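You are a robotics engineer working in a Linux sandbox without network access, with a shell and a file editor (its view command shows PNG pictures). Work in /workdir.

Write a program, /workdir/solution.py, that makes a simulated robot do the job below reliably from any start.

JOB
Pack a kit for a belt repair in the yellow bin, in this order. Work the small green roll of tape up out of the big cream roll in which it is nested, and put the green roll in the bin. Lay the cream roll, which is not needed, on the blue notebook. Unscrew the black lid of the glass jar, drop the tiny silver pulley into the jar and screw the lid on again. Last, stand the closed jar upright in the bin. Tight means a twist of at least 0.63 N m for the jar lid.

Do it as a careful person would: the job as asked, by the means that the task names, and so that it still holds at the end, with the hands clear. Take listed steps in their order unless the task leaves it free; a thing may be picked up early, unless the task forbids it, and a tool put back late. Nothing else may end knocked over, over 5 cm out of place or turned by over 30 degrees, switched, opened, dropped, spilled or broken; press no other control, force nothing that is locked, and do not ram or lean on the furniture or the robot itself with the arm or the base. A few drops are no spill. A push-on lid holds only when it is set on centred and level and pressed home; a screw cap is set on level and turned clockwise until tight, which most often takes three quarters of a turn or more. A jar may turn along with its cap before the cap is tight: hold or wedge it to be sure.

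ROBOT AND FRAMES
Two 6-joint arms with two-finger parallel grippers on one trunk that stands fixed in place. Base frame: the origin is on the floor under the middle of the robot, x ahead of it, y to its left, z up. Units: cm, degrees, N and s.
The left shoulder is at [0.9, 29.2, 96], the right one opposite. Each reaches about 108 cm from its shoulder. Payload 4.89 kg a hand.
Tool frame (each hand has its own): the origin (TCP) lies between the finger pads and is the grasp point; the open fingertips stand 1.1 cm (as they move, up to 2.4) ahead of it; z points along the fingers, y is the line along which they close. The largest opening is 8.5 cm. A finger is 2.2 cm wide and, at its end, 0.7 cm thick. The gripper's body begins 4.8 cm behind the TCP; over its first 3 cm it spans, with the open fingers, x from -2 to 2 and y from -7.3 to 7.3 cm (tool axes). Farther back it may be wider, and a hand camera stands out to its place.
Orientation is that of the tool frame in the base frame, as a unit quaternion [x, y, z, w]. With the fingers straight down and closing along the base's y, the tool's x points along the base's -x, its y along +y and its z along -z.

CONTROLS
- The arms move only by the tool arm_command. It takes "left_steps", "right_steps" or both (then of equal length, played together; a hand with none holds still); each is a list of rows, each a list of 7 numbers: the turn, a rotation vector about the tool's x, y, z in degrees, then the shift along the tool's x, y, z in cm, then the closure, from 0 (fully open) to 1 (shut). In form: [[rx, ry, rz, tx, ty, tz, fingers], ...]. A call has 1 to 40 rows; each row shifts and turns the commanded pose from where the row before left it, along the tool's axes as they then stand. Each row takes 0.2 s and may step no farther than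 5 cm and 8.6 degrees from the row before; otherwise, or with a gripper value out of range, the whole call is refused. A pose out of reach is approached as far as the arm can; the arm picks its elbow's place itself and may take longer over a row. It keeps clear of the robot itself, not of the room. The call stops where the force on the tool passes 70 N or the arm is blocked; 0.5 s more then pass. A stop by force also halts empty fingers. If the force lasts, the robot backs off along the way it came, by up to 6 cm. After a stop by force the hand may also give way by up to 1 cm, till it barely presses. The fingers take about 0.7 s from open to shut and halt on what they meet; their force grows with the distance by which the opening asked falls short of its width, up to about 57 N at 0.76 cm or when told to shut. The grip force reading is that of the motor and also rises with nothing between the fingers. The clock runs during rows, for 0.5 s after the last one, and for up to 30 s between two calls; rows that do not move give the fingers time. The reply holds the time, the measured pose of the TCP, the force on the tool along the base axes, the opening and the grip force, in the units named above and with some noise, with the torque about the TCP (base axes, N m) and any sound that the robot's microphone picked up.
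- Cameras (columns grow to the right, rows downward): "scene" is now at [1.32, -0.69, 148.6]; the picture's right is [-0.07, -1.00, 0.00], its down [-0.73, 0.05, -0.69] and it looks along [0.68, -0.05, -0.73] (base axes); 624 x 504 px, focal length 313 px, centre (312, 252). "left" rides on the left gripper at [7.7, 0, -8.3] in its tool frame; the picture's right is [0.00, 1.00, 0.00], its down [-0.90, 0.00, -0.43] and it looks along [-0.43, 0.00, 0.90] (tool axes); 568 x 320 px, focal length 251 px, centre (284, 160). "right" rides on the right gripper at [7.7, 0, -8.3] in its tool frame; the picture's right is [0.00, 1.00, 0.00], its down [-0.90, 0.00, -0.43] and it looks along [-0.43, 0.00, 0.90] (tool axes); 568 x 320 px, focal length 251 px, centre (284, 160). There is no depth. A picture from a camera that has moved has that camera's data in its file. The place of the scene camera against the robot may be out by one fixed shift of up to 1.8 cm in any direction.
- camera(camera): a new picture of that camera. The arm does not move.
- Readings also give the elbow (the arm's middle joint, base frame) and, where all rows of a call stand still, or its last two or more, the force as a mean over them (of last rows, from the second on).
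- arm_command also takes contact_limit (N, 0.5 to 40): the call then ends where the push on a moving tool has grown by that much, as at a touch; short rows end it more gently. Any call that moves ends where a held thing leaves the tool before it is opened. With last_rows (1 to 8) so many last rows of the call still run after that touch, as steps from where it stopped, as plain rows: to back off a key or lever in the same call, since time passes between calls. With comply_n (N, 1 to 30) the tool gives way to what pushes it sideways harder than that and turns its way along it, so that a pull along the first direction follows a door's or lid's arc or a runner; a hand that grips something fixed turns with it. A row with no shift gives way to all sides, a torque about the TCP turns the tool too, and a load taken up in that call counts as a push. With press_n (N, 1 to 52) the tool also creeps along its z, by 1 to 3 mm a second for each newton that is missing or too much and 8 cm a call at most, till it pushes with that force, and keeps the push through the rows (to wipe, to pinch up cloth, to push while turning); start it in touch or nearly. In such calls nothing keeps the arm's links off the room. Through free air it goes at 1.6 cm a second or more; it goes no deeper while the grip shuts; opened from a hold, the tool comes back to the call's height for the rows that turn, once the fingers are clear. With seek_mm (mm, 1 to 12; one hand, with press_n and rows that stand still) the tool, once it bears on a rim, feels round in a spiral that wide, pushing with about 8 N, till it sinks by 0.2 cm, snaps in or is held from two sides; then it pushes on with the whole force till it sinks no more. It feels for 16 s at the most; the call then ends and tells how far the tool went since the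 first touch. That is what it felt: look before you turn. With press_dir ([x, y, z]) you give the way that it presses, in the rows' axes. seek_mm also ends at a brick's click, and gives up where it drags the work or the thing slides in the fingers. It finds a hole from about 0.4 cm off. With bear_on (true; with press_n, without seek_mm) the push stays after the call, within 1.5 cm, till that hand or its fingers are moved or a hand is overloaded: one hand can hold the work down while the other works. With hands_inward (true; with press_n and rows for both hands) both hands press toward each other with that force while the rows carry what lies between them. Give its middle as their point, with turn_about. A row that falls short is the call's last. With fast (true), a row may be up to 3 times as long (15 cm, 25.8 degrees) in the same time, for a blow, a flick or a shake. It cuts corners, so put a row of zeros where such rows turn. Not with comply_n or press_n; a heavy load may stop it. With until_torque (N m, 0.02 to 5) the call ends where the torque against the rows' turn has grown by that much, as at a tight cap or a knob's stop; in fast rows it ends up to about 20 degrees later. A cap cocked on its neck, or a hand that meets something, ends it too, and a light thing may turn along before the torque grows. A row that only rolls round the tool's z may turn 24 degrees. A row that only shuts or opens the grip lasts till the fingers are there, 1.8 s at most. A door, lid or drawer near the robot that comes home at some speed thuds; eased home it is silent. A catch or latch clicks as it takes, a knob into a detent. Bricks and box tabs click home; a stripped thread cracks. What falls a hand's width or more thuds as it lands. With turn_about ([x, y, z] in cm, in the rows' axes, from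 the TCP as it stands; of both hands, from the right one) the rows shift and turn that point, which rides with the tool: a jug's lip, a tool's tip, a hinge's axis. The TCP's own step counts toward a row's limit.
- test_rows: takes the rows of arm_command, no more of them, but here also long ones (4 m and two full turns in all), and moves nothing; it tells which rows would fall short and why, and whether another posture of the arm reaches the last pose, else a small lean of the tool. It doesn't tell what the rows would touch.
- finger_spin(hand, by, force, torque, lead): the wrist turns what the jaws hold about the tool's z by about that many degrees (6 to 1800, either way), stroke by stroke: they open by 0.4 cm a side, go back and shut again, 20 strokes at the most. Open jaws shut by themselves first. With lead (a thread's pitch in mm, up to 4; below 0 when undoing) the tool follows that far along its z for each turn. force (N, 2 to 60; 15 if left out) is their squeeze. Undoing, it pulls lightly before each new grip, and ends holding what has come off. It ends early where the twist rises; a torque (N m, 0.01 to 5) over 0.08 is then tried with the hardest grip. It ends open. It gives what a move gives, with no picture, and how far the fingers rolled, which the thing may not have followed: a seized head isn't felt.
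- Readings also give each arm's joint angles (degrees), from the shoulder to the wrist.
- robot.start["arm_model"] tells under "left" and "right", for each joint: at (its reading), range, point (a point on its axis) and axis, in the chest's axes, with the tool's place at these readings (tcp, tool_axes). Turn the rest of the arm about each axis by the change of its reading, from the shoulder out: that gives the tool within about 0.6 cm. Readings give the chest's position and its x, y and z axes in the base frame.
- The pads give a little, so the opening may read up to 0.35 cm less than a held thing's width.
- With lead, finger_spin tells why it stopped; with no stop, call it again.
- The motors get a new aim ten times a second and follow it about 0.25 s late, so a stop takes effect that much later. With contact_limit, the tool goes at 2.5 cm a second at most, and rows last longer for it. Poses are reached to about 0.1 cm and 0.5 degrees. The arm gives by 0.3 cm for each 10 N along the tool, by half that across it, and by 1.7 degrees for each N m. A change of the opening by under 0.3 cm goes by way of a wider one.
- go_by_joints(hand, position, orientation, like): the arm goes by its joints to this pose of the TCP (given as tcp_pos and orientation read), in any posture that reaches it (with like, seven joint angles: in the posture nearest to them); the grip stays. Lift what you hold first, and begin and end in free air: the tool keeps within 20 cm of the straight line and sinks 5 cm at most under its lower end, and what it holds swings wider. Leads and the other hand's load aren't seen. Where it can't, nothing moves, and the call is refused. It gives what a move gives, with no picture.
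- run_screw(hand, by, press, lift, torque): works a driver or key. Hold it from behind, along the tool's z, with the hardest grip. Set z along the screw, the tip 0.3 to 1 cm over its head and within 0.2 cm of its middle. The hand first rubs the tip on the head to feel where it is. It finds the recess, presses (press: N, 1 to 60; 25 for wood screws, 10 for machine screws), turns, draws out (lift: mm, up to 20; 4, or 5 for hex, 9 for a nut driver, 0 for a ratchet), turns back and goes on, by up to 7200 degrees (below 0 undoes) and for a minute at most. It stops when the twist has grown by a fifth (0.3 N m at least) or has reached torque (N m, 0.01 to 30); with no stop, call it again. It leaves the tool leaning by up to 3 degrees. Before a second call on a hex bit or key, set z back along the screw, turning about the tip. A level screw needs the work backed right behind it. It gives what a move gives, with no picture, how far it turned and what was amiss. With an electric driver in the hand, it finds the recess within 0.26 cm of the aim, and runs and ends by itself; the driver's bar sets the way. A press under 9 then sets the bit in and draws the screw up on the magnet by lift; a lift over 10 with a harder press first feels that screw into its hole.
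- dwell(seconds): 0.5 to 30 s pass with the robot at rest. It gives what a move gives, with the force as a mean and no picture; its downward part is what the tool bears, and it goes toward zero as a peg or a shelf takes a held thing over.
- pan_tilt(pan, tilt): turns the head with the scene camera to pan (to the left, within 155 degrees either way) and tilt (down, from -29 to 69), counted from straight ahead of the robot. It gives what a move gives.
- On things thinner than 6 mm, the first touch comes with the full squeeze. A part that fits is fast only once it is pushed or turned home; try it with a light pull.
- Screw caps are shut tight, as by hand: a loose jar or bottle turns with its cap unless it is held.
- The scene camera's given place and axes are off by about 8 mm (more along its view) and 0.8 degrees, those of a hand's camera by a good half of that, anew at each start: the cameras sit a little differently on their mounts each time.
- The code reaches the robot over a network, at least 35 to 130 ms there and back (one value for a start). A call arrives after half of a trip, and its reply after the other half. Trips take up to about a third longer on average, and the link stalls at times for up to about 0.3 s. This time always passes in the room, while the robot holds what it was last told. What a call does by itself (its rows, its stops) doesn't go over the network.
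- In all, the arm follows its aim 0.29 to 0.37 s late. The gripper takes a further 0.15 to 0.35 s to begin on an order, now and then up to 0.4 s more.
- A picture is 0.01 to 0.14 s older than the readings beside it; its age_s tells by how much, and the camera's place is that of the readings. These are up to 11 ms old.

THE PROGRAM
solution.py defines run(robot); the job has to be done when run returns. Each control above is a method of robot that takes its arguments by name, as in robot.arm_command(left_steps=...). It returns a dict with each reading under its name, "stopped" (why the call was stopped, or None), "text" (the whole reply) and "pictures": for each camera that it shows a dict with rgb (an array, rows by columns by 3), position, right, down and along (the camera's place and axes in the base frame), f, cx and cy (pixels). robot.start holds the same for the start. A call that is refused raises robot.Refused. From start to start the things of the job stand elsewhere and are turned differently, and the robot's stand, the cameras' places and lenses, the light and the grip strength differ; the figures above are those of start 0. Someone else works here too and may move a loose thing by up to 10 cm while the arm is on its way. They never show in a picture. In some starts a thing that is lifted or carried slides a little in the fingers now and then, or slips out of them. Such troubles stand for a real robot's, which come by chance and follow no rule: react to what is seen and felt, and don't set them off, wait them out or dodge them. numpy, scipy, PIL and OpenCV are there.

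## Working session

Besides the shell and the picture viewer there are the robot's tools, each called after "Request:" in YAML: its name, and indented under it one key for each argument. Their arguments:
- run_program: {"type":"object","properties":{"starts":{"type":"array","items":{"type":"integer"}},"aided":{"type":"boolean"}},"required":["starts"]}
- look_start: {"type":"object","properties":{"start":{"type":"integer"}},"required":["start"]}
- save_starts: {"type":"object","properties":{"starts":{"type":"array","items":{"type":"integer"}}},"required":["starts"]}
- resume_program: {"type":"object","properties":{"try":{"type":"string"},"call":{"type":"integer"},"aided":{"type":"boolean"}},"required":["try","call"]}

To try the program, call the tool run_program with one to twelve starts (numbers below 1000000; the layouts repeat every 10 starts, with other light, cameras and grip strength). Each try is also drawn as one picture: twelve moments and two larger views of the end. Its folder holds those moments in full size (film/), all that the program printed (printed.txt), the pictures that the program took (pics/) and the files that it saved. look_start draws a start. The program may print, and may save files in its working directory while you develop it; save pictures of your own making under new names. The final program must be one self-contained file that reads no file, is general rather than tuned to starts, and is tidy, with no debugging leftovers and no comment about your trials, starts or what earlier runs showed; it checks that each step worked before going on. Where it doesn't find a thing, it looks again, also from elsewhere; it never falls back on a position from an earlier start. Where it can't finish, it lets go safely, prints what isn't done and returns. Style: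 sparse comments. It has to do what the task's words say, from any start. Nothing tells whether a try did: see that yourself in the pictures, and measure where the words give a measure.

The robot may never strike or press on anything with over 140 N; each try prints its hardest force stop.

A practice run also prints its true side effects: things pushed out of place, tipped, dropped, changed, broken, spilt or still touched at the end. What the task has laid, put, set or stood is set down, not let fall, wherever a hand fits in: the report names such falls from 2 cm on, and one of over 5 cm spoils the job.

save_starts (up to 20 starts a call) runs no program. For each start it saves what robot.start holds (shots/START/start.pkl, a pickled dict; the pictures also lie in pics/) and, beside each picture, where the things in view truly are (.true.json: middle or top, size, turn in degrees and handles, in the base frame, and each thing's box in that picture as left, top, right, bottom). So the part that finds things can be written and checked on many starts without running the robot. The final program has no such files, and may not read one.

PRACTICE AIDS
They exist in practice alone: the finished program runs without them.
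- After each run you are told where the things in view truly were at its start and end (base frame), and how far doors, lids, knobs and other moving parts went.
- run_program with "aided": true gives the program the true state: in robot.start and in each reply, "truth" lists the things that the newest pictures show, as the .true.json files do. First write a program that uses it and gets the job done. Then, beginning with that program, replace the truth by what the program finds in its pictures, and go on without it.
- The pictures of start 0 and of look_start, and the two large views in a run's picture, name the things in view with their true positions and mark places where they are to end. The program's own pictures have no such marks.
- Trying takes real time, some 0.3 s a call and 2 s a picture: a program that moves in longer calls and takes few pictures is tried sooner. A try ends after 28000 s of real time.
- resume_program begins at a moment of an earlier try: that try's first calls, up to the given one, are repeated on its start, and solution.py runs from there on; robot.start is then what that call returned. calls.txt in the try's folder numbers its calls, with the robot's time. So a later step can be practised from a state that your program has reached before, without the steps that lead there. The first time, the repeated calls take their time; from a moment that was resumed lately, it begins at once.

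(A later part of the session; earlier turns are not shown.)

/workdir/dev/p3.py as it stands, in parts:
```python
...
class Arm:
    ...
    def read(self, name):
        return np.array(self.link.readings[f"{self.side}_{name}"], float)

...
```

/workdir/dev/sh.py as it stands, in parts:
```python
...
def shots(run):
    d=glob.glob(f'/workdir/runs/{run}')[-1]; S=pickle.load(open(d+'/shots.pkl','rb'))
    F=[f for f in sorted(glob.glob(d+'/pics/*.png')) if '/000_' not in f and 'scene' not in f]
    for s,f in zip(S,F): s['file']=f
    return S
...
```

```bash
cd /workdir; sed -n 330,800p dev/p4.py
```

```text
    def plan_grip(self, kind, arms, goal=None):
        plan = self.work.plan_grip(arms, kind, goal)
        if plan is None:
            raise Trouble(f"no way to take the {GRIPS[kind].thing}")
        return plan

    def close_in(self, arm, pose, opening):
        arm.loose = opening
        if opening < OPEN:
            arm.fingers(opening)
        arm.feel_to(lifted(pose, 2.5))
        arm.settle(lifted(pose, 2.5))
        arm.move(pose, 0.3, contact_limit=6)

    def take(self, kind, arms, goal=None):
        """Grips a thing after a last look at it from just above."""
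        work, grip = self.work, GRIPS[kind]
        for _ in range(3):
            arm, pose, offset = self.plan_grip(kind, arms, goal)
            self.travel(arm, lifted(pose, 7))
            before = work.at[grip.thing]
            if work.note(grip.thing, self.look(arm), before):
                break
            if distance(before, self.locate(grip.thing, [arm])) < 0.3:
                self.travel(arm, lifted(pose, 7))
                break
        else:
            raise Trouble(f"the {grip.thing} keeps moving")
        self.close_in(arm, pose._replace(place=pose.place + work.at[grip.thing] - before), grip.opening)
        arm.fingers(grip.squeeze)
        arm.load, arm.foot_at, arm.held_lean = kind, offset, pose.lean
        if not arm.holds(kind):
            raise Trouble(f"the fingers missed the {grip.thing}")
        del work.at[grip.thing]
        return arm

    def set_down(self, arm, goal):
        name = GRIPS[arm.load].thing
        if arm.touch_down(goal) > 1.2:
            raise Trouble(f"something is under the {name}")
        foot = arm.foot
        self.work.at[name] = point(foot, self.work.ground(foot))
        self.withdraw(arm)

    def withdraw(self, arm):
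        arm.let_go()
        arm.rise(CLEAR, 2.5)
        if arm.loose < OPEN:
            arm.loose = OPEN
            arm.fingers(OPEN)

    def put_aside(self, arm, near):
        goal = self.work.plan_load(arm, *self.work.free_spots(GRIPS[arm.load].thing, near), yaws=range(0, 360, 20))
        self.carry(arm, goal)
        self.set_down(arm, goal)

    def deliver(self, arm, target, aim):
        """Carries the load to the bin or the notebook and sets it down where that is by then."""
        for _ in range(3):
            self.carry(arm, aim(), target)
            if self.watch(target, arm) < 1.5:
                goal = aim(yaws=[arm.pose.yaw + d for d in (-4, -2, 0, 2, 4)])
                self.carry(arm, goal)
                return self.set_down(arm, goal)
        raise Trouble(f"the {target} keeps moving")

    def put_in_bin(self, arm, lengthwise):
        work, name = self.work, arm.load

        def aim(yaws=None):
            places = lattice(lengthwise, np.arange(-2, 2.1, 0.5), (BIN_FLOOR,))
            spots = work.at["bin"] + places @ turn([0, 0, work.angle["bin"]]).T
            merit = 0.15 * np.abs(places[:, 0]) * (name == "green") - 0.1 * np.abs(places[:, 1])
            return work.plan_load(arm, spots, merit, yaws=yaws or work.angle["bin"] + np.arange(0, 360, 30))

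        self.deliver(arm, "bin", aim)
        if not work.lies_on("bin", self.locate(name, [arm])):
            raise Trouble(f"the {name} is not in the bin")

    # The jar

    def hold_jar(self):
        """The right hand takes hold of the jar from the side, where need be after the jar is moved."""
        work, left, right = self.work, self.left, self.right
        if self.holding:
            return
        self.release_jar()
        self.locate("jar", [left])
        plan = work.plan_hold(right)
        if plan is None:
            raise Trouble("no way to hold the jar")
        spot, direction = plan
        if distance(spot, work.at["jar"]) > 0:
            arm = self.take("jar", self.arms)
            goal = work.plan_load(arm, spot)
            self.carry(arm, goal)
            self.set_down(arm, goal)
        self.park(left)
        self.park(right)
        before, back = work.at["jar"], -7.5 * heading(direction)
        pose = Pose(point(before + back, HOLD_Z), direction - 180, HOLD_LEAN)
        right.parked, self.sideways = False, True
        right.swing(lifted(pose, 26), SIDEWAYS_JOINTS)
        right.move(lifted(pose, 12))
        if distance(before, self.locate("jar", [left])) > 1.5:
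            raise Trouble("the jar has been moved")
        work.note("jar", self.look_down([left], work.at["jar"], 30, [5], (-20, 0, 20)), work.at["jar"])
        work.holder = pose = pose._replace(place=point(work.at["jar"], HOLD_Z))
        for share in (1, 0.75):
            right.feel_to(pose._replace(place=pose.place + share * back))
        right.settle(pose._replace(place=pose.place + 0.75 * back))
        right.move(pose, 0.4, contact_limit=4)
        right.fingers(0)
        if not 7.4 < right.opening < 8.15:
            raise Trouble("the fingers missed the jar")
        work.note("jar", self.look(left), work.at["jar"])
        across = right.axes[:, 1] * [1, 1, 0]
        work.at["jar"] = work.at["jar"] + across * (across @ (right.place - work.at["jar"]))
        self.holding = True

    def release_jar(self):
        if not self.sideways:
            return
        right, self.holding = self.right, False
        self.park(self.left)
        right.fingers(OPEN)
        if right.place[2] < HOLD_Z + 3 and distance(right.place, self.work.holder.place) < 6:
            right.move(right.pose._replace(place=right.place + 7.5 * heading(right.pose.yaw)), 1.5)
        right.rise(HOLD_Z + 26)
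        right.swing(self.parking(right), right.upright_joints)
        right.parked, self.sideways, self.work.holder = True, False, None

    def spin(self, by, torque):
        """Turns the lid till it is off or tight; tells how far the fingers rolled."""
        rolled = 0
        for _ in range(2):
            stopped = self.link.call("finger_spin", hand="left", by=by, force=45, torque=torque, lead=3 * by / abs(by))
            rolled += abs(self.link.readings.get("fingers rolled", 0))
            if stopped:
                break
        return rolled

    def sees_pulley_in_jar(self, arm):
        jar = self.work.at["jar"]
        views = self.look_down([arm], jar, 30)
        return find_pulley(views, around(jar, 3), MAT + 0.4) is not None

    # The steps of the job

    def pack_green(self):
        work, arm = self.work, self.nearest_arm("bin")
        if self.failures:
            self.locate("bin")
        green = self.locate("green", [arm])
        if work.lies_on("bin", green):
            return
        if distance(green, work.at["cream"]) < 4 or not work.plan_grip([arm], "green"):
            self.put_aside(self.take("core", self.arms), self.middle())
            if distance(self.locate("green", [arm]), work.at["cream"]) < 4:
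                raise Trouble("the green roll is still nested")
        self.put_in_bin(self.take("green", [arm]), (-7, -6.5, -6, -5.5, 5.5, 6))

    def sees_cream_on_notebook(self):
        middle = point(self.locate("cream"), MAT + HEIGHT["notebook"])
        blue, seen = plan_view(self.views, "blue", circle(middle, np.array([[1.5], [2.2], [2.9]])))
        return blue.sum() > 0.7 * seen.sum()

    def lay_cream(self):
        work = self.work
        if self.failures:
            self.locate("notebook")
        if self.sees_cream_on_notebook():
            return
        goal = work.at["notebook"] + UP * HEIGHT["notebook"]
        if not work.plan_grip(self.arms, "cream", goal):
            self.put_aside(self.take("cream", self.arms), self.middle())
        arm = self.take("cream", self.arms, goal)

        def aim(yaws=range(0, 360, 10)):
            shifts = lattice((-1, -0.5, 0, 0.5, 1), (-1, -0.5, 0, 0.5, 1), (HEIGHT["notebook"],))
            return work.plan_load(arm, work.at["notebook"] + shifts, -distance(shifts, UP), ["notebook"], yaws)

        self.deliver(arm, "notebook", aim)
        if not self.sees_cream_on_notebook():
            raise Trouble("the cream roll does not lie on the notebook")

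    def open_jar(self):
        """Takes the lid off, whether it is tight or only lies on the neck, and lays it on the mat."""
        work, left = self.work, self.left
        if not work.lid_on:
            return self.locate("lid", [left])
        self.hold_jar()
        pose = self.plan_grip("jar", [left])[1]
        self.travel(left, pose)
        self.close_in(left, pose, OPEN)
        left.fingers(0)
        if not left.holds("lid"):
            work.lid_on = "lid" not in work.at
            raise Trouble("the fingers found no lid on the jar")
        self.spin(-720, 2.5)
        left.fingers(0)
        if left.try_move(lifted(left.pose, 1.5), 0.3, contact_limit=12) and left.holds("lid"):
            raise Trouble("the lid has not come off")
        left.load, left.foot_at, left.held_lean, work.lid_on = "lid", UP * GRIPS["lid"].height, 0, False
        work.at.pop("lid", None)
        self.put_aside(left, work.at["jar"])

    def drop_pulley(self):
        work = self.work
        if distance(work.at["pulley"], work.at["jar"]) > 5 or not self.sees_pulley_in_jar(self.left):
            if self.failures > 1 or not work.plan_grip(self.free_arms(), "pulley"):
                self.release_jar()
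            if self.failures and not self.holding:
                self.locate("jar")
            self.locate("pulley")
            arm = self.take("pulley", self.free_arms())
            self.carry(arm, work.plan_load(arm, point(work.at["jar"], MAT + MOUTH_H - 3), skip=["jar"]), "jar")
            if not self.holding and not work.note("jar", self.look(arm), work.at["jar"]):
                raise Trouble("the jar has been moved")
            goal = work.plan_load(arm, point(work.at["jar"], MAT + MOUTH_H - 3), skip=["jar"], yaws=[arm.pose.yaw])
            arm.feel_to(goal, 4)
            arm.loose, work.at["pulley"] = 2.3, work.at["jar"]
            self.withdraw(arm)
            if not self.sees_pulley_in_jar(arm):
                raise Trouble("the pulley is not seen in the jar")
        del work.at["pulley"]

    def close_jar(self):
        work, left = self.work, self.left
        self.hold_jar()
        if work.lid_on:
            self.open_jar()
        self.locate("lid", [left])
        self.take("lid", [left])
        goal = work.plan_load(left, point(work.at["jar"], LID_SEAT), skip=["jar"])
        self.carry(left, goal)
        if refine_circle(self.look(left, False), left.foot + UP * HEIGHT["lid"], RADIUS["lid"], 0.3, 0.45) is None:
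            raise Trouble("the lid has slid in the fingers")
        left.settle(goal._replace(place=point(goal.place, left.place[2])))
        if left.touch_down(goal) > 0.4:
            left.play([[0] * 6] * 2, press_n=7, seek_mm=3)
        work.lid_on, work.at["lid"] = True, work.at["jar"]
        left.let_go()
        left.move(goal._replace(place=work.at["jar"] + UP * (GRIPS["jar"].height + 0.3)), 0.3, contact_limit=6)
        if self.spin(720, TIGHT) < 150:
            raise Trouble("the lid has not taken the thread")
        left.fingers(0)
        if "torque" not in (left.play([[0, 0, 0.8, 0, 0, 0]] * 40, until_torque=TIGHT) or ""):
            raise Trouble("the lid is not tight")
        self.withdraw(left)
        if work.find("jar", self.look(self.right), work.at["jar"]) is None:
            raise Trouble("the lid does not sit low and level")
        del work.at["lid"]

    def pack_jar(self):
        self.release_jar()
        if self.failures:
            self.locate("bin")
        arm = self.nearest_arm("bin")
        if not self.work.lies_on("bin", self.locate("jar", [arm])):
            self.put_in_bin(self.take("jar", [arm]), np.arange(-6, 6.1, 1))

    def stand_clear(self):
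        self.release_jar()
        for arm in self.arms:
            self.park(arm)

    def recover(self):
        """Sets down what is still held and lifts the hands clear."""
        work = self.work
        for arm in self.free_arms() if work else []:
            if arm.load and arm.holds(arm.load):
                self.glance(self.look(arm))
                self.put_aside(arm, arm.place)
            elif not arm.parked:
                if arm.load:
                    work.at[GRIPS[arm.load].thing] = point(arm.foot, MAT)
                    work.lid_on |= arm.load == "lid" and distance(arm.place, work.at["jar"]) < 5
                self.withdraw(arm)

    def attempt(self, step, tries=5):
        for self.failures in range(tries):
            try:
                if self.failures:
                    self.recover()
                step()
                return True
            except Trouble as trouble:
                print(f"Trouble: {trouble}")
        return False


def run(robot):
    job = Job(robot)
    steps = [("find the worktop", job.survey),
             ("check the right camera", lambda: job.calibrate(job.right)),
             ("check the left camera", lambda: job.calibrate(job.left)),
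             ("find the things", job.take_stock),
             ("put the green roll in the bin", job.pack_green),
             ("lay the cream roll on the notebook", job.lay_cream),
             ("unscrew the lid", job.open_jar),
             ("drop the pulley into the jar", job.drop_pulley),
             ("screw the lid on", job.close_jar),
             ("stand the jar in the bin", job.pack_jar)]
    while steps and job.attempt(steps[0][1]):
        del steps[0]
    if steps:
        job.attempt(job.recover)
    if job.work and not job.attempt(job.stand_clear):
        steps.append(("take the hands away", None))
    print("Not done: " + "; ".join(name for name, _ in steps) if steps else "The kit is packed.")
```

```bash
cd /workdir; cat dev/dbg.py; cat dev/sh.py; cat dev/build.sh dev/lg.sh dev/ed.py; ls runs | tail -30
```

```text
# ---- development logging
import pickle as _pk, sys as _sys, traceback as _tb
np.set_printoptions(precision=2, suppress=True, linewidth=200)
_log = open('log.txt', 'w'); _T = {}; _N = [0]; _shots = []
_NAMES = dict(green='insulating tape', cream='masking tape', jar='wash jar', lid='jar lid', pulley='belt pulley', bin='parts bin', notebook='notebook')
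def _say(*a): print(*a, file=_log, flush=True)
def _where(): return '>'.join(f.name for f in _tb.extract_stack()[:-2] if f.filename.endswith('solution.py') and f.name not in ('run', 'attempt', '<lambda>', 'play', 'move', '_l', 'look', 'try_move', '<listcomp>'))
_call = Link.call
def _c(self, name, **k):
    _N[0] += 1
    try: r = _call(self, name, **k)
    except Trouble as e: _say(_N[0], _where(), 'REFUSED', e); raise
    R = self.readings; s = k.get('hand') or ('left' if 'left_steps' in k else 'right')
    _T.update({t['name']: t for t in R.get('truth', [])})
    extra = {q: v for q, v in R.items() if q not in self.robot.start and 'allow' not in q and 'mean' not in q and q != 'truth'}
    _say(_N[0], '%.0fs' % R['clock'], _where(), s[0], np.array(R[s + '_tcp_pos']), 'F', R[s + '_ft_force'], 'w', R[s + '_opening'], 'g', R[s + '_finger_force'], (r or '').split(';')[0].replace('the force on the tool changed by as much as was asked', 'touch'), {q: v for q, v in extra.items() if not q.startswith('stopped')} or '')
    return r
Link.call = _c
def _p(self, camera):
    _N[0] += 1; r = self.robot.camera(camera=camera); _T.update({t['name']: t for t in r.get('truth', [])})
    _say(_N[0], _where(), 'PIC', camera); return r['pictures'][camera]
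Link.picture = _p
_look = Job.look
def _l(self, arm, *a):
    v = _look(self, arm, *a)
    if 'close_jar' in _where() and 'jar lid' in _T: _say('      lid', _T['jar lid']['centre'], _T['jar lid']['foot_top_z'], 'tilt', _T['jar lid']['tilt'], 'yaw', _T['jar lid']['yaw'], 'jar', _T['wash jar']['centre'], _T['wash jar']['yaw'])
    _shots.append(dict(n=_N[0], side=arm.side, where=_where(), mount=arm.mount, opening=arm.opening, T=dict(_T), at=dict(self.work.at) if self.work else {}, angle=dict(self.work.angle) if self.work else {}, load=arm.load, foot_at=arm.foot_at, place=arm.place, axes=arm.axes, top=self.work and self.work.top))
    _pk.dump(_shots, open('shots.pkl', 'wb')); return v
Job.look = _l
_find = Workplace.find
def _f(self, name, views, near=None):
    r = _find(self, name, views, near); t = _T.get(_NAMES[name])
    _say('      find', name, 'near' if near is not None else '', r, '' if r is None or not t else 'err %s%s' % (r[:2] - t['centre'][:2], ' !!!' if distance(r, np.array(t['centre'])) > 1 else ''), t['centre'] if t and r is None else '')
    return r
Workplace.find = _f
_init = Trouble.__init__
def _ti(self, *a): _init(self, *a); _say('TROUBLE', *a)
Trouble.__init__ = _ti
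# usage: sh.py run pattern [max] [scale] [cols] [mask]  -> montage of the program's pictures whose call path matches
exec(open('/workdir/dev/p1.py').read()+open('/workdir/dev/p2.py').read()+open('/workdir/dev/p3.py').read()+open('/workdir/dev/p4.py').read())
import pickle, glob, json, sys, re
from PIL import Image
np.set_printoptions(precision=2, suppress=True, linewidth=200)
def loadpic(f):
    p={k:(np.array(v) if isinstance(v,list) else v) for k,v in json.load(open(f[:-3]+'json')).items()}; p['rgb']=np.array(Image.open(f).convert('RGB')); return p
def shots(run):
    d=glob.glob(f'/workdir/runs/{run}')[-1]; S=pickle.load(open(d+'/shots.pkl','rb'))
    F=[f for f in sorted(glob.glob(d+'/pics/*.png')) if '/000_' not in f and 'scene' not in f]
    for s,f in zip(S,F): s['file']=f
    return S
def view(s): return View(loadpic(s['file']),s['mount'],s['opening'])
def montage(ims,cols,scale=1):
    ims=[cv2.resize(i,None,fx=scale,fy=scale,interpolation=cv2.INTER_AREA if scale<1 else cv2.INTER_CUBIC) for i in ims]
    ims+=[0*ims[0]]*(-len(ims)%cols)
    Image.fromarray(np.vstack([np.hstack(ims[k:k+cols]) for k in range(0,len(ims),cols)])).save('/workdir/v/m.png')
if __name__=='__main__':
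    a=sys.argv+[None]*5; ims=[]
    for run in a[1].split(','):
        for s in [s for s in shots(run) if re.search(a[2],'%d %s'%(s['n'],s['where']))][:int(a[3] or 6)]:
            im=(255*(loadpic(s['file'])['rgb']/255.)**.75).astype(np.uint8)
            cv2.putText(im,'%s %d %s'%(run[-3:],s['n'],s['where'][:-8][-50:]),(3,12),0,.4,(255,255,0)); ims.append(im)
    montage(ims,int(a[5] or 3),float(a[4] or 1))
#!/bin/sh
cd /workdir/dev
if [ "$1" = final ]; then cat p1.py p2.py p3.py p4.py > ../solution.py; else cat p1.py p2.py p3.py p4.py dbg.py > ../solution.py; fi
python3 -m py_compile ../solution.py && rm -rf ../__pycache__ && wc -l ../solution.py
#!/bin/sh
# lg.sh RUN FROM_PATTERN [N]
sed -n "/$2/,\$p" /workdir/runs/$1/log.txt | cut -c1-${4:-200} | head -${3:-60}
def sub(path, pairs):
    p=open(path).read()
    for a,b in pairs:
        assert p.count(a)==1,(path,a,p.count(a))
        p=p.replace(a,b)
    open(path,'w').write(p)
009_start23
009_start24
009_start25
009_start26
009_start27
009_start28
009_start29
010_start31
010_start32
011_start31
011_start32
012_start31
012_start32
013_start31
013_start32
014_start30
014_start32
014_start33
014_start34
014_start35
015_start36
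015_start37
015_start38
015_start39
015_start40
015_start41
015_start42
015_start43
015_start44
015_start45
```

```bash
cd /workdir; grep -n "pack_jar" runs/015_start37/log.txt | head -30 | cut -c1-260; echo; cat runs/015_start37/printed.txt; ls runs/015_start37 runs/015_start37/film; for s in 36 38 40 41 42 43 44 45; do echo == $s; grep "pack_jar" runs/015_start$s/log.txt | grep -v PIC | grep -E "carry|set_down|take " | cut -c1-200; done
```

```text
325:217 568s pack_jar>release_jar>park>rise l [ 46.44   6.18 117.02] F [-0.1, 0.4, -0.2] w 8.51 g 0.0  
326:218 571s pack_jar>release_jar>park l [ 30.41  17.52 136.04] F [0.8, 0.2, -0.9] w 8.51 g 0.0  
327:219 573s pack_jar>release_jar>park l [ 30.44  33.52 136.13] F [0.1, 0.0, 0.4] w 8.51 g 0.0  
328:220 574s pack_jar>release_jar>fingers r [ 46.24   5.97 101.95] F [0.3, -0.4, -0.3] w 8.54 g 0.0  
329:221 577s pack_jar>release_jar r [ 39.61   2.52 101.99] F [-0.9, -0.7, 0.2] w 8.54 g 0.0  
330:222 580s pack_jar>release_jar>rise r [ 39.56   2.49 127.9 ] F [0.2, 0.5, -0.4] w 8.54 g 0.1  
331:223 585s pack_jar>release_jar>swing r [ 31.23 -34.36 136.23] F [0.0, 0.8, 0.1] w 8.54 g 0.1  
332:224 587s pack_jar>locate>look_down>travel r [ 31.24 -34.35 136.21] F [0.1, 0.3, -0.7] w 8.54 g 0.0  
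333:225 591s pack_jar>locate>look_down>travel r [ 49.38   0.94 121.97] F [0.4, 0.5, 0.8] w 8.54 g 0.1  
334:226 pack_jar>locate>look_down PIC right
339:227 596s pack_jar>take>travel r [ 46.29   5.92 113.41] F [0.0, 0.2, 0.1] w 8.54 g 0.1  
340:228 pack_jar>take PIC right
342:229 599s pack_jar>take>close_in>feel_to r [ 46.35   6.13 108.96] F [-0.6, -0.4, -0.1] w 8.54 g 0.1  
343:230 603s pack_jar>take>close_in r [ 46.38   6.14 106.43] F [0.4, 0.1, -0.1] w 8.54 g 0.1  
344:231 605s pack_jar>take>fingers r [ 46.39   6.13 106.46] F [1.0, -0.8, -0.1] w 6.69 g 51.5  
345:232 608s pack_jar>put_in_bin>deliver>carry>rise r [ 46.36   6.17 120.09] F [0.2, -0.1, -1.8] w 6.69 g 51.2  
346:233 612s pack_jar>put_in_bin>deliver>carry r [ 58.03 -22.88 120.07] F [-0.5, 0.3, 0.1] w 0.07 g 1.9 stopped in row 17 (right hand): the held thing left the tool {'heard': 'thud'}
349:235 616s pack_jar>locate>look_down>travel r [ 63.55 -28.06 122.28] F [0.1, -0.3, 1.0] w 8.53 g 0.1  
350:236 pack_jar>locate>look_down PIC right
355:237 620s pack_jar>locate>look_down>travel r [ 63.05 -25.77 122.33] F [0.2, 0.7, 0.0] w 8.53 g 0.1  
356:238 pack_jar>locate>look_down PIC right
361:239 625s pack_jar>locate>look_down>travel r [ 58.1  -17.02 122.34] F [0.0, -0.2, 0.0] w 8.53 g 0.1  
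362:240 pack_jar>locate>look_down PIC right
367:241 633s pack_jar>locate>look_down>travel r [ 53.39   2.28 122.31] F [0.2, 0.3, -0.1] w 8.53 g 0.2  
368:242 pack_jar>locate>look_down PIC right
373:243 637s pack_jar>locate>look_down>travel r [ 69.22   4.64 121.44] F [-0.7, 0.3, -0.3] w 8.53 g 0.0  
374:244 pack_jar>locate>look_down PIC right
379:245 641s pack_jar>locate>look_down>travel r [ 68.34 -14.98 122.3 ] F [0.2, 1.2, 0.0] w 8.53 g 0.0  
380:246 pack_jar>locate>look_down PIC right
385:247 646s pack_jar>locate>look_down>travel r [ 58.36 -12.89 122.39] F [0.9, 0.3, 0.2] w 8.53 g 0.0  

Trouble: the jar is not in sight
Trouble: the fingers missed the pulley
Trouble: the jar left the fingers
Trouble: the jar is not in sight
Trouble: the jar is not in sight
Trouble: the jar is not in sight
Trouble: the jar is not in sight
Not done: stand the jar in the bin
runs/015_start37:
calls.txt
film
film.png
log.txt
pics
printed.txt
shots.pkl
solution.py

runs/015_start37/film:
00_0s.png
01_31s.png
02_73s.png
03_104s.png
04_133s.png
05_167s.png
06_237s.png
07_298s.png
08_390s.png
09_493s.png
10_699s.png
11_793s.png
== 36
218 585s pack_jar>put_in_bin>deliver>carry>rise r [ 51.1   15.45 120.22] F [-0.5, 0.0, -2.0] w 6.72 g 43.0  
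219 589s pack_jar>put_in_bin>deliver>carry r [ 65.76 -10.03 120.18] F [-1.2, 0.0, -2.4] w 6.72 g 43.3  
223 594s pack_jar>put_in_bin>deliver>carry r [ 65.75 -10.07 120.18] F [0.0, 1.1, -1.4] w 6.72 g 43.2  
224 600s pack_jar>put_in_bin>deliver>set_down>touch_down r [ 65.81 -10.15 107.82] F [-0.7, -0.2, -1.5] w 6.72 g 42.9  
225 603s pack_jar>put_in_bin>deliver>set_down>touch_down r [ 65.82 -10.18 106.77] F [0.0, -0.2, -2.3] w 6.72 g 43.3 stopped in row 14 (right hand): touch 
226 604s pack_jar>put_in_bin>deliver>set_down>withdraw>let_go>fingers r [ 65.79 -10.18 106.77] F [0.0, 0.7, 0.8] w 8.54 g 0.0  
227 606s pack_jar>put_in_bin>deliver>set_down>withdraw>rise r [ 65.73 -10.16 113.  ] F [0.2, 0.1, -0.1] w 8.54 g 0.1  
== 38
182 486s pack_jar>put_in_bin>deliver>carry>rise r [ 47.82  18.8  107.93] F [0.4, 0.2, -2.3] w 6.74 g 44.2  
183 489s pack_jar>put_in_bin>deliver>carry r [ 51.89  -4.57 108.14] F [0.2, -0.3, -2.8] w 6.74 g 44.6  
184 492s pack_jar>put_in_bin>deliver>carry>rise r [ 51.81  -4.62 120.04] F [0.0, -0.1, -2.5] w 6.74 g 44.3  
185 495s pack_jar>put_in_bin>deliver>carry r [ 56.09 -29.02 120.02] F [-1.1, -0.2, -2.3] w 6.74 g 44.0  
189 499s pack_jar>put_in_bin>deliver>carry r [ 56.08 -29.44 120.04] F [0.0, 0.6, -1.5] w 6.74 g 43.8  
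190 505s pack_jar>put_in_bin>deliver>set_down>touch_down r [ 56.13 -29.53 107.81] F [-0.4, 0.6, -1.3] w 6.74 g 44.1  
191 508s pack_jar>put_in_bin>deliver>set_down>touch_down r [ 56.13 -29.5  107.02] F [-0.1, 0.2, -2.2] w 6.74 g 44.7 stopped in row 11 (right hand): touch 
192 509s pack_jar>put_in_bin>deliver>set_down>withdraw>let_go>fingers r [ 56.14 -29.51 107.02] F [0.8, -0.2, 0.6] w 8.55 g 0.1  
193 512s pack_jar>put_in_bin>deliver>set_down>withdraw>rise r [ 56.17 -29.49 112.93] F [0.6, -0.2, 0.1] w 8.55 g 0.1  
== 40
183 507s pack_jar>put_in_bin>deliver>carry>rise r [ 44.57  21.9  109.13] F [0.7, -0.5, -1.8] w 6.75 g 44.0  
184 509s pack_jar>put_in_bin>deliver>carry r [ 47.01  12.83 109.03] F [-0.1, 0.1, -1.3] w 6.75 g 44.0  
185 512s pack_jar>put_in_bin>deliver>carry>rise r [ 46.89  12.89 120.22] F [0.1, -0.8, -2.6] w 6.75 g 43.3  
186 516s pack_jar>put_in_bin>deliver>carry r [ 55.01 -19.85 120.23] F [0.2, 0.5, -2.9] w 6.75 g 43.3  
190 521s pack_jar>put_in_bin>deliver>carry r [ 55.15 -19.68 120.26] F [0.8, 0.2, -1.7] w 6.75 g 43.9  
191 527s pack_jar>put_in_bin>deliver>set_down>touch_down r [ 55.08 -19.66 107.66] F [-0.4, -0.3, -2.0] w 6.75 g 43.6  
192 530s pack_jar>put_in_bin>deliver>set_down>touch_down r [ 55.06 -19.66 106.77] F [0.6, 0.5, -2.5] w 6.75 g 43.5 stopped in row 12 (right hand): touch 
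193 531s pack_jar>put_in_bin>deliver>set_down>withdraw>let_go>fingers r [ 55.06 -19.67 106.78] F [-0.4, -0.2, -0.3] w 8.52 g 0.0  
194 534s pack_jar>put_in_bin>deliver>set_down>withdraw>rise r [ 54.98 -19.69 112.98] F [0.4, 0.7, 0.4] w 8.52 g 0.1  
== 41
186 504s pack_jar>put_in_bin>deliver>carry>rise r [ 46.25  15.28 107.91] F [0.1, -0.8, -1.9] w 6.78 g 61.4  
187 507s pack_jar>put_in_bin>deliver>carry r [ 50.01   5.03 107.97] F [0.9, 0.5, -2.3] w 6.78 g 61.2  
188 509s pack_jar>put_in_bin>deliver>carry>rise r [ 50.01   5.08 120.18] F [0.1, 0.3, -2.3] w 6.78 g 61.5  
189 514s pack_jar>put_in_bin>deliver>carry r [ 61.27 -25.45 120.21] F [0.2, -0.2, -1.9] w 6.78 g 61.2  
193 518s pack_jar>put_in_bin>deliver>carry r [ 61.01 -25.21 120.12] F [0.8, -0.4, -2.3] w 6.78 g 61.1  
194 524s pack_jar>put_in_bin>deliver>set_down>touch_down r [ 61.07 -25.33 107.92] F [0.0, -0.7, -0.9] w 6.78 g 60.9  
195 527s pack_jar>put_in_bin>deliver>set_down>touch_down r [ 61.12 -25.22 107.02] F [-0.4, 0.1, -2.0] w 6.78 g 61.2 stopped in row 12 (right hand): touch 
196 528s pack_jar>put_in_bin>deliver>set_down>withdraw>let_go>fingers r [ 61.12 -25.22 107.04] F [-0.5, -0.2, -1.0] w 8.52 g 0.1  
197 530s pack_jar>put_in_bin>deliver>set_down>withdraw>rise r [ 61.06 -25.22 113.05] F [-0.4, -0.1, -0.3] w 8.52 g 0.0  
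== 42
234 636s pack_jar>put_in_bin>deliver>carry>rise r [ 44.85  -0.1  119.93] F [-0.5, -0.2, -1.4] w 6.77 g 60.7  
235 640s pack_jar>put_in_bin>deliver>carry r [ 58.89 -23.88 120.14] F [-0.1, -0.5, -2.2] w 6.77 g 61.4  
239 645s pack_jar>put_in_bin>deliver>carry r [ 58.89 -23.76 120.13] F [-0.5, -0.5, -2.3] w 6.77 g 60.9  
240 651s pack_jar>put_in_bin>deliver>set_down>touch_down r [ 59.02 -23.8  107.77] F [0.3, 0.4, -2.0] w 6.77 g 61.0  
241 654s pack_jar>put_in_bin>deliver>set_down>touch_down r [ 58.93 -23.72 107.01] F [0.0, -0.1, -2.8] w 6.77 g 60.7 stopped in row 11 (right hand): touch 
242 655s pack_jar>put_in_bin>deliver>set_down>withdraw>let_go>fingers r [ 58.93 -23.72 107.02] F [0.5, 0.4, 0.8] w 8.52 g 0.1  
243 657s pack_jar>put_in_bin>deliver>set_down>withdraw>rise r [ 58.99 -23.68 112.94] F [-0.7, 0.5, -1.0] w 8.52 g 0.0  
== 43
205 554s pack_jar>put_in_bin>deliver>carry>rise r [ 49.82  17.91 107.78] F [-0.2, 0.0, -1.6] w 6.79 g 48.8  
206 556s pack_jar>put_in_bin>deliver>carry r [ 54.73   8.48 108.06] F [-1.0, -0.4, -1.9] w 6.79 g 48.5  
207 559s pack_jar>put_in_bin>deliver>carry>rise r [ 54.72   8.48 120.08] F [0.0, -0.6, -2.5] w 6.79 g 48.4  
208 562s pack_jar>put_in_bin>deliver>carry r [ 66.13 -13.55 120.18] F [0.5, 0.7, -2.8] w 6.79 g 48.5  
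212 567s pack_jar>put_in_bin>deliver>carry r [ 65.37 -14.07 120.15] F [0.0, 0.4, -1.2] w 6.79 g 49.0  
213 573s pack_jar>put_in_bin>deliver>set_down>touch_down r [ 65.46 -14.01 107.8 ] F [0.0, -0.1, -2.2] w 6.79 g 48.3  
214 576s pack_jar>put_in_bin>deliver>set_down>touch_down r [ 65.3  -14.12 106.92] F [0.8, 0.1, -2.8] w 6.79 g 48.2 stopped in row 11 (right hand): touch 
215 578s pack_jar>put_in_bin>deliver>set_down>withdraw>let_go>fingers r [ 65.3  -14.12 106.93] F [0.3, 0.5, -0.3] w 8.54 g 0.2  
216 580s pack_jar>put_in_bin>deliver>set_down>withdraw>rise r [ 65.37 -14.15 112.97] F [0.3, 0.1, 1.1] w 8.54 g 0.0  
== 44
194 510s pack_jar>put_in_bin>deliver>carry>rise r [ 45.01  21.2  107.92] F [0.6, 0.3, -2.4] w 6.71 g 51.6  
195 512s pack_jar>put_in_bin>deliver>carry r [ 49.51  14.74 108.05] F [-0.2, -0.1, -2.1] w 6.71 g 51.5  
196 515s pack_jar>put_in_bin>deliver>carry>rise r [ 49.45  14.79 120.11] F [-0.1, -1.0, -1.3] w 6.71 g 51.4  
197 519s pack_jar>put_in_bin>deliver>carry r [ 67.52 -11.37 119.88] F [-0.7, 0.3, -1.6] w 6.71 g 51.9  
201 523s pack_jar>put_in_bin>deliver>carry r [ 67.62 -11.42 119.92] F [0.0, 0.5, -2.1] w 6.71 g 51.5  
202 529s pack_jar>put_in_bin>deliver>set_down>touch_down r [ 67.7  -11.34 107.76] F [-0.2, -0.3, -1.6] w 6.71 g 51.5  
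203 532s pack_jar>put_in_bin>deliver>set_down>touch_down r [ 67.55 -11.35 106.82] F [-0.5, -0.1, -2.2] w 6.71 g 51.4 stopped in row 14 (right hand): touch 
204 533s pack_jar>put_in_bin>deliver>set_down>withdraw>let_go>fingers r [ 67.55 -11.35 106.82] F [0.3, 0.1, -0.8] w 8.51 g 0.1  
205 536s pack_jar>put_in_bin>deliver>set_down>withdraw>rise r [ 67.55 -11.37 112.88] F [-0.1, 0.6, -0.5] w 8.51 g 0.0  
== 45
216 607s pack_jar>put_in_bin>deliver>carry>rise r [ 55.71  12.61 107.96] F [0.0, 0.7, -2.7] w 6.72 g 45.8  
217 610s pack_jar>put_in_bin>deliver>carry r [ 60.52  -4.95 108.03] F [0.9, 0.3, -2.5] w 6.72 g 46.0  
218 612s pack_jar>put_in_bin>deliver>carry>rise r [ 60.49  -5.05 120.02] F [0.1, 0.5, -2.1] w 6.72 g 45.8  
219 616s pack_jar>put_in_bin>deliver>carry r [ 67.61 -30.15 119.95] F [0.0, 0.6, -2.2] w 6.72 g 45.4  
223 620s pack_jar>put_in_bin>deliver>carry r [ 67.51 -30.4  119.99] F [0.1, 0.5, -2.6] w 6.72 g 45.5  
224 626s pack_jar>put_in_bin>deliver>set_down>touch_down r [ 67.49 -30.4  107.91] F [-0.4, -0.1, -1.4] w 6.71 g 45.2  
225 630s pack_jar>put_in_bin>deliver>set_down>touch_down r [ 67.57 -30.3  106.91] F [-0.3, -0.3, -2.6] w 6.71 g 46.1 stopped in row 13 (right hand): touch 
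226 631s pack_jar>put_in_bin>deliver>set_down>withdraw>let_go>fingers r [ 67.57 -30.3  106.92] F [-0.3, -0.6, 0.0] w 8.45 g 0.1  
227 633s pack_jar>put_in_bin>deliver>set_down>withdraw>rise r [ 67.54 -30.4  112.98] F [0.4, -0.1, -0.3] w 8.45 g 0.1  
```

```bash
cd /workdir; tail -n 45 runs/015_start37/calls.txt | head -5; grep -n "" runs/015_start37/calls.txt | sed -n 170,200p | cut -c1-250; ls shots | head; cat shots/0/pics/000_scene.true.json 2>/dev/null | head -80
```

```text
268 694.1 s arm_command
269 694.2 s camera
270 699.4 s arm_command
271 699.5 s camera
272 701.0 s arm_command
170:170 432.1 s arm_command
171:171 435.4 s arm_command
172:172 436.9 s arm_command
173:173 438.4 s arm_command
174:174 441.1 s arm_command
175:175 442.8 s arm_command
176:176 445.5 s arm_command
177:177 448.8 s arm_command
178:178 448.9 s camera
179:179 452.4 s arm_command
180:180 452.5 s camera
181:181 455.8 s arm_command
182:182 455.8 s camera
183:183 457.6 s arm_command
184:184 465.2 s arm_command
185:185 468.5 s arm_command
186:186 470.0 s arm_command
187:187 472.6 s arm_command
188:188 475.9 s arm_command
189:189 479.0 s arm_command
190:190 480.1 s arm_command
191:191 482.4 s arm_command
192:192 484.6 s arm_command
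193:193 486.8 s arm_command
194:194 488.7 s arm_command
195:195 488.8 s camera
196:196 493.1 s arm_command
197:197 493.2 s camera
198:198 497.5 s arm_command
199:199 497.5 s camera
200:200 505.4 s arm_command
0
1
10
11
12
13
14
15
16
17
{"time_s": 0.0, "things": [{"name": "insulating tape", "centre": [53.8, 8.0, 96.9], "size": [6.2, 6.2, 1.9], "yaw": 180.0, "tilt": 0, "foot_top_z": [96.0, 97.9], "box": [248, 235, 276, 258]}, {"name": "parts bin", "centre": [53.6, -18.5, 102.2], "size": [15.0, 23.5, 12.5], "yaw": -128.0, "tilt": 0, "foot_top_z": [96.0, 108.5], "handles": [[44.5, -11.5, 102.5]], "box": [323, 168, 435, 288]}, {"name": "masking tape", "centre": [45.0, 5.0, 97.2], "size": [11.2, 11.2, 2.5], "yaw": 180.0, "tilt": 0, "foot_top_z": [96.0, 98.5], "box": [246, 251, 301, 297]}, {"name": "notebook", "centre": [72.2, 12.7, 96.6], "size": [10.0, 14.5, 1.2], "yaw": -105.0, "tilt": 0, "foot_top_z": [96.0, 97.2], "box": [222, 183, 273, 222]}, {"name": "wash jar", "centre": [44.8, 22.1, 100.9], "size": [8.0, 8.0, 9.8], "yaw": -156.0, "tilt": 0, "foot_top_z": [96.0, 105.8], "box": [165, 252, 214, 297]}, {"name": "belt pulley", "centre": [50.6, 13.0, 96.8], "size": [1.6, 1.6, 1.6], "yaw": 81.0, "tilt": 0, "foot_top_z": [96.0, 97.6], "box": [236, 254, 244, 263]}, {"name": "motor bin", "top": [53.6, -18.5, 96.4], "size": [13.6, 22.1], "yaw": -128.0}, {"name": "jar lid", "centre": [44.8, 22.1, 105.4], "size": [6.8, 6.8, 1.5], "yaw": -156.0, "tilt": 0, "foot_top_z": [104.6, 106.1], "box": [162, 239, 201, 269]}]}
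```

```bash
cd /workdir/dev; cat mv.py; python3 mv.py '015_start37' | cut -c1-200; python3 - <<'E'
exec(open('/workdir/dev/sh.py').read().split("if __name__")[0])
S=shots('015_start37')
for s in S:
    if s['n'] in (226,228,236,238,240):
        print(s['n'],{k:(v.get('centre'),v.get('yaw'),v.get('tilt')) for k,v in s['T'].items() if k in('parts bin','wash jar','insulating tape','jar lid')})
E
```

```text
from sh import *
# true movements of the things between the program's pictures
for d in sorted(sum((glob.glob('/workdir/runs/'+r) for r in sys.argv[1].split(',')),[])):
    S=shots(d.split('/')[-1]); P={}
    for s in S:
        for n in (sys.argv[2].split(',') if len(sys.argv)>2 else ('parts bin','notebook')):
            if n in s['T']:
                c=np.array(s['T'][n]['centre'])
                if n in P and np.abs(c-P[n][0]).max()>.15: print(d[-7:],n,P[n][0],'->',c,'tilt',s['T'][n]['tilt'],'between',P[n][1],s['n'],s['where'][:50])
                if n not in P or np.abs(c-P[n][0]).max()>.15: P[n]=[c,s['n']]
                P[n][1]=s['n']
start37 parts bin [ 60.5 -22.9 102.2] -> [ 60.6 -23.2 102.2] tilt 0 between 91 99 pack_green>put_in_bin>locate>look_down
start37 parts bin [ 60.6 -23.2 102.2] -> [ 60.7 -24.4 102.2] tilt 0 between 228 236 pack_jar>locate>look_down
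226 {'insulating tape': ([67.1, -21.7, 97.3], 147.0, 0), 'parts bin': ([60.6, -23.2, 102.2], 97.0, 0), 'wash jar': ([46.4, 6.1, 100.9], -16.0, 0), 'jar lid': ([46.4, 6.1, 105.4], -113.0, 0)}
228 {'insulating tape': ([67.1, -21.7, 97.3], 147.0, 0), 'parts bin': ([60.6, -23.2, 102.2], 97.0, 0), 'wash jar': ([46.4, 6.1, 100.9], -16.0, 0), 'jar lid': ([46.4, 6.1, 105.4], -113.0, 0)}
236 {'insulating tape': ([67.1, -22.3, 97.3], 149.0, 0), 'parts bin': ([60.7, -24.4, 102.2], 100.0, 0), 'wash jar': ([56.4, -26.2, 100.3], -165.0, 90), 'jar lid': ([57.7, -30.6, 100.2], -163.0, 90)}
238 {'insulating tape': ([67.1, -22.3, 97.3], 149.0, 0), 'parts bin': ([60.7, -24.4, 102.2], 100.0, 0), 'wash jar': ([56.4, -26.2, 100.3], -165.0, 90), 'jar lid': ([57.7, -30.6, 100.2], -163.0, 90)}
240 {'insulating tape': ([67.1, -22.3, 97.3], 149.0, 0), 'parts bin': ([60.7, -24.4, 102.2], 100.0, 0), 'wash jar': ([56.4, -26.2, 100.3], -165.0, 90), 'jar lid': ([57.7, -30.6, 100.2], -163.0, 90)}
```

```bash
cd /workdir/dev; cat t12.py; python3 sh.py 015_start39 'watch' 6 1 2; grep -n "watch" -A3 ../runs/015_start39/log.txt | head -40 | cut -c1-200
```

```text
from sh import *
ims=[]
for run in ('012_start31','012_start32'):
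    S=[s for s in shots(run) if 'lay_cream>deliver>watch' in s['where']][:2]
    a=S[0]
    name=GRIPS[a['load']].thing
    lp=a['foot_at']+cylinder(np.zeros(3),RADIUS[name],HEIGHT[name])@a['axes']
    load=a['place']+lp@a['axes'].T; hand=a['place']+hand_points(a['opening'])@a['axes'].T
    V=[view(S[0]).without([load]),view(S[1]).without([load,hand])]
    for v,s in zip(V,S):
        ims.append((loadpic(s['file'])['rgb']*(0.4+0.6*v.seen[...,None])).astype(np.uint8))
        ims.append((np.dstack([v.blue*v.seen]*3)*255).astype(np.uint8))
    pts=grid(a['top'],0.5,MAT+1)
    d=correlate(plan_view(V,'blue',pts)[0],np.abs(offsets(5,.5))<5); print(d.max())
    print(find_solid(V,a['top'],'blue',notebook_faces(),point(a['at']['notebook'],a['angle']['notebook'])),a['at'],a['T']['notebook'])
montage(ims,2,.8)
src=open('p2.py').read()
src=src[src.index('def find_solid'):].replace("    return (point(fit","    print('score',score,fit,overlap(fit,areas),'guess',overlap(guess),overlap(guess,areas),'middle',middle)\n    return (point(fit")
exec(src)
print(find_solid(V,a['top'],'blue',notebook_faces(),point(a['at']['notebook'],a['angle']['notebook'])),a['angle'])
91:62 151s pack_green>put_in_bin>deliver>watch>park l [ 30.66  33.74 136.16] F [0.2, 1.1, -0.8] w 8.52 g 0.1  
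92:63 pack_green>put_in_bin>deliver>watch PIC right
93:64 pack_green>put_in_bin>deliver>watch PIC left
94-      find bin  [ 71.31 -17.31  96.  ] err [0.01 0.09] 
95-65 153s pack_green>put_in_bin>deliver>carry r [ 66.33 -17.65 112.52] F [0.7, 0.3, -0.5] w 1.8 g 58.1  
96-66 159s pack_green>put_in_bin>deliver>set_down>touch_down r [ 66.24 -17.62 100.23] F [-1.2, -0.7, -0.4] w 1.8 g 57.5  
--
126:86 219s lay_cream>deliver>watch>park r [ 31.36 -34.42 136.16] F [0.3, -0.8, -0.9] w 8.53 g 0.0  
127:87 lay_cream>deliver>watch PIC left
128:88 lay_cream>deliver>watch PIC right
129-      find notebook  None  [81.5, 5.0, 96.6]
130-TROUBLE the notebook is not in sight
131-89 recover PIC left
--
163:109 279s lay_cream>deliver>watch>park r [ 31.35 -34.41 136.16] F [0.4, -0.2, -0.9] w 8.53 g 0.0  
164:110 lay_cream>deliver>watch PIC left
165:111 lay_cream>deliver>watch PIC right
166-      find notebook  None  [81.5, 5.0, 96.6]
167-TROUBLE the notebook is not in sight
168-112 recover PIC left
--
199:131 338s lay_cream>deliver>watch>park r [ 31.35 -34.41 136.16] F [0.9, 0.6, 0.6] w 8.53 g 0.0  
200:132 lay_cream>deliver>watch PIC left
201:133 lay_cream>deliver>watch PIC right
202-      find notebook  None  [81.5, 5.0, 96.6]
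203-TROUBLE the notebook is not in sight
204-134 recover PIC left
--
235:153 398s lay_cream>deliver>watch>park r [ 31.35 -34.41 136.16] F [-0.3, 0.5, -0.9] w 8.53 g 0.0  
236:154 lay_cream>deliver>watch PIC left
237:155 lay_cream>deliver>watch PIC right
238-      find notebook  None  [81.5, 5.0, 96.6]
239-TROUBLE the notebook is not in sight
240-156 recover PIC left
--
271:175 457s lay_cream>deliver>watch>park r [ 31.25 -34.41 136.15] F [-0.4, -0.1, -0.4] w 8.53 g 0.1  
272:176 lay_cream>deliver>watch PIC left
273:177 lay_cream>deliver>watch PIC right
274-      find notebook  None  [81.5, 5.0, 96.6]
275-TROUBLE the notebook is not in sight
```

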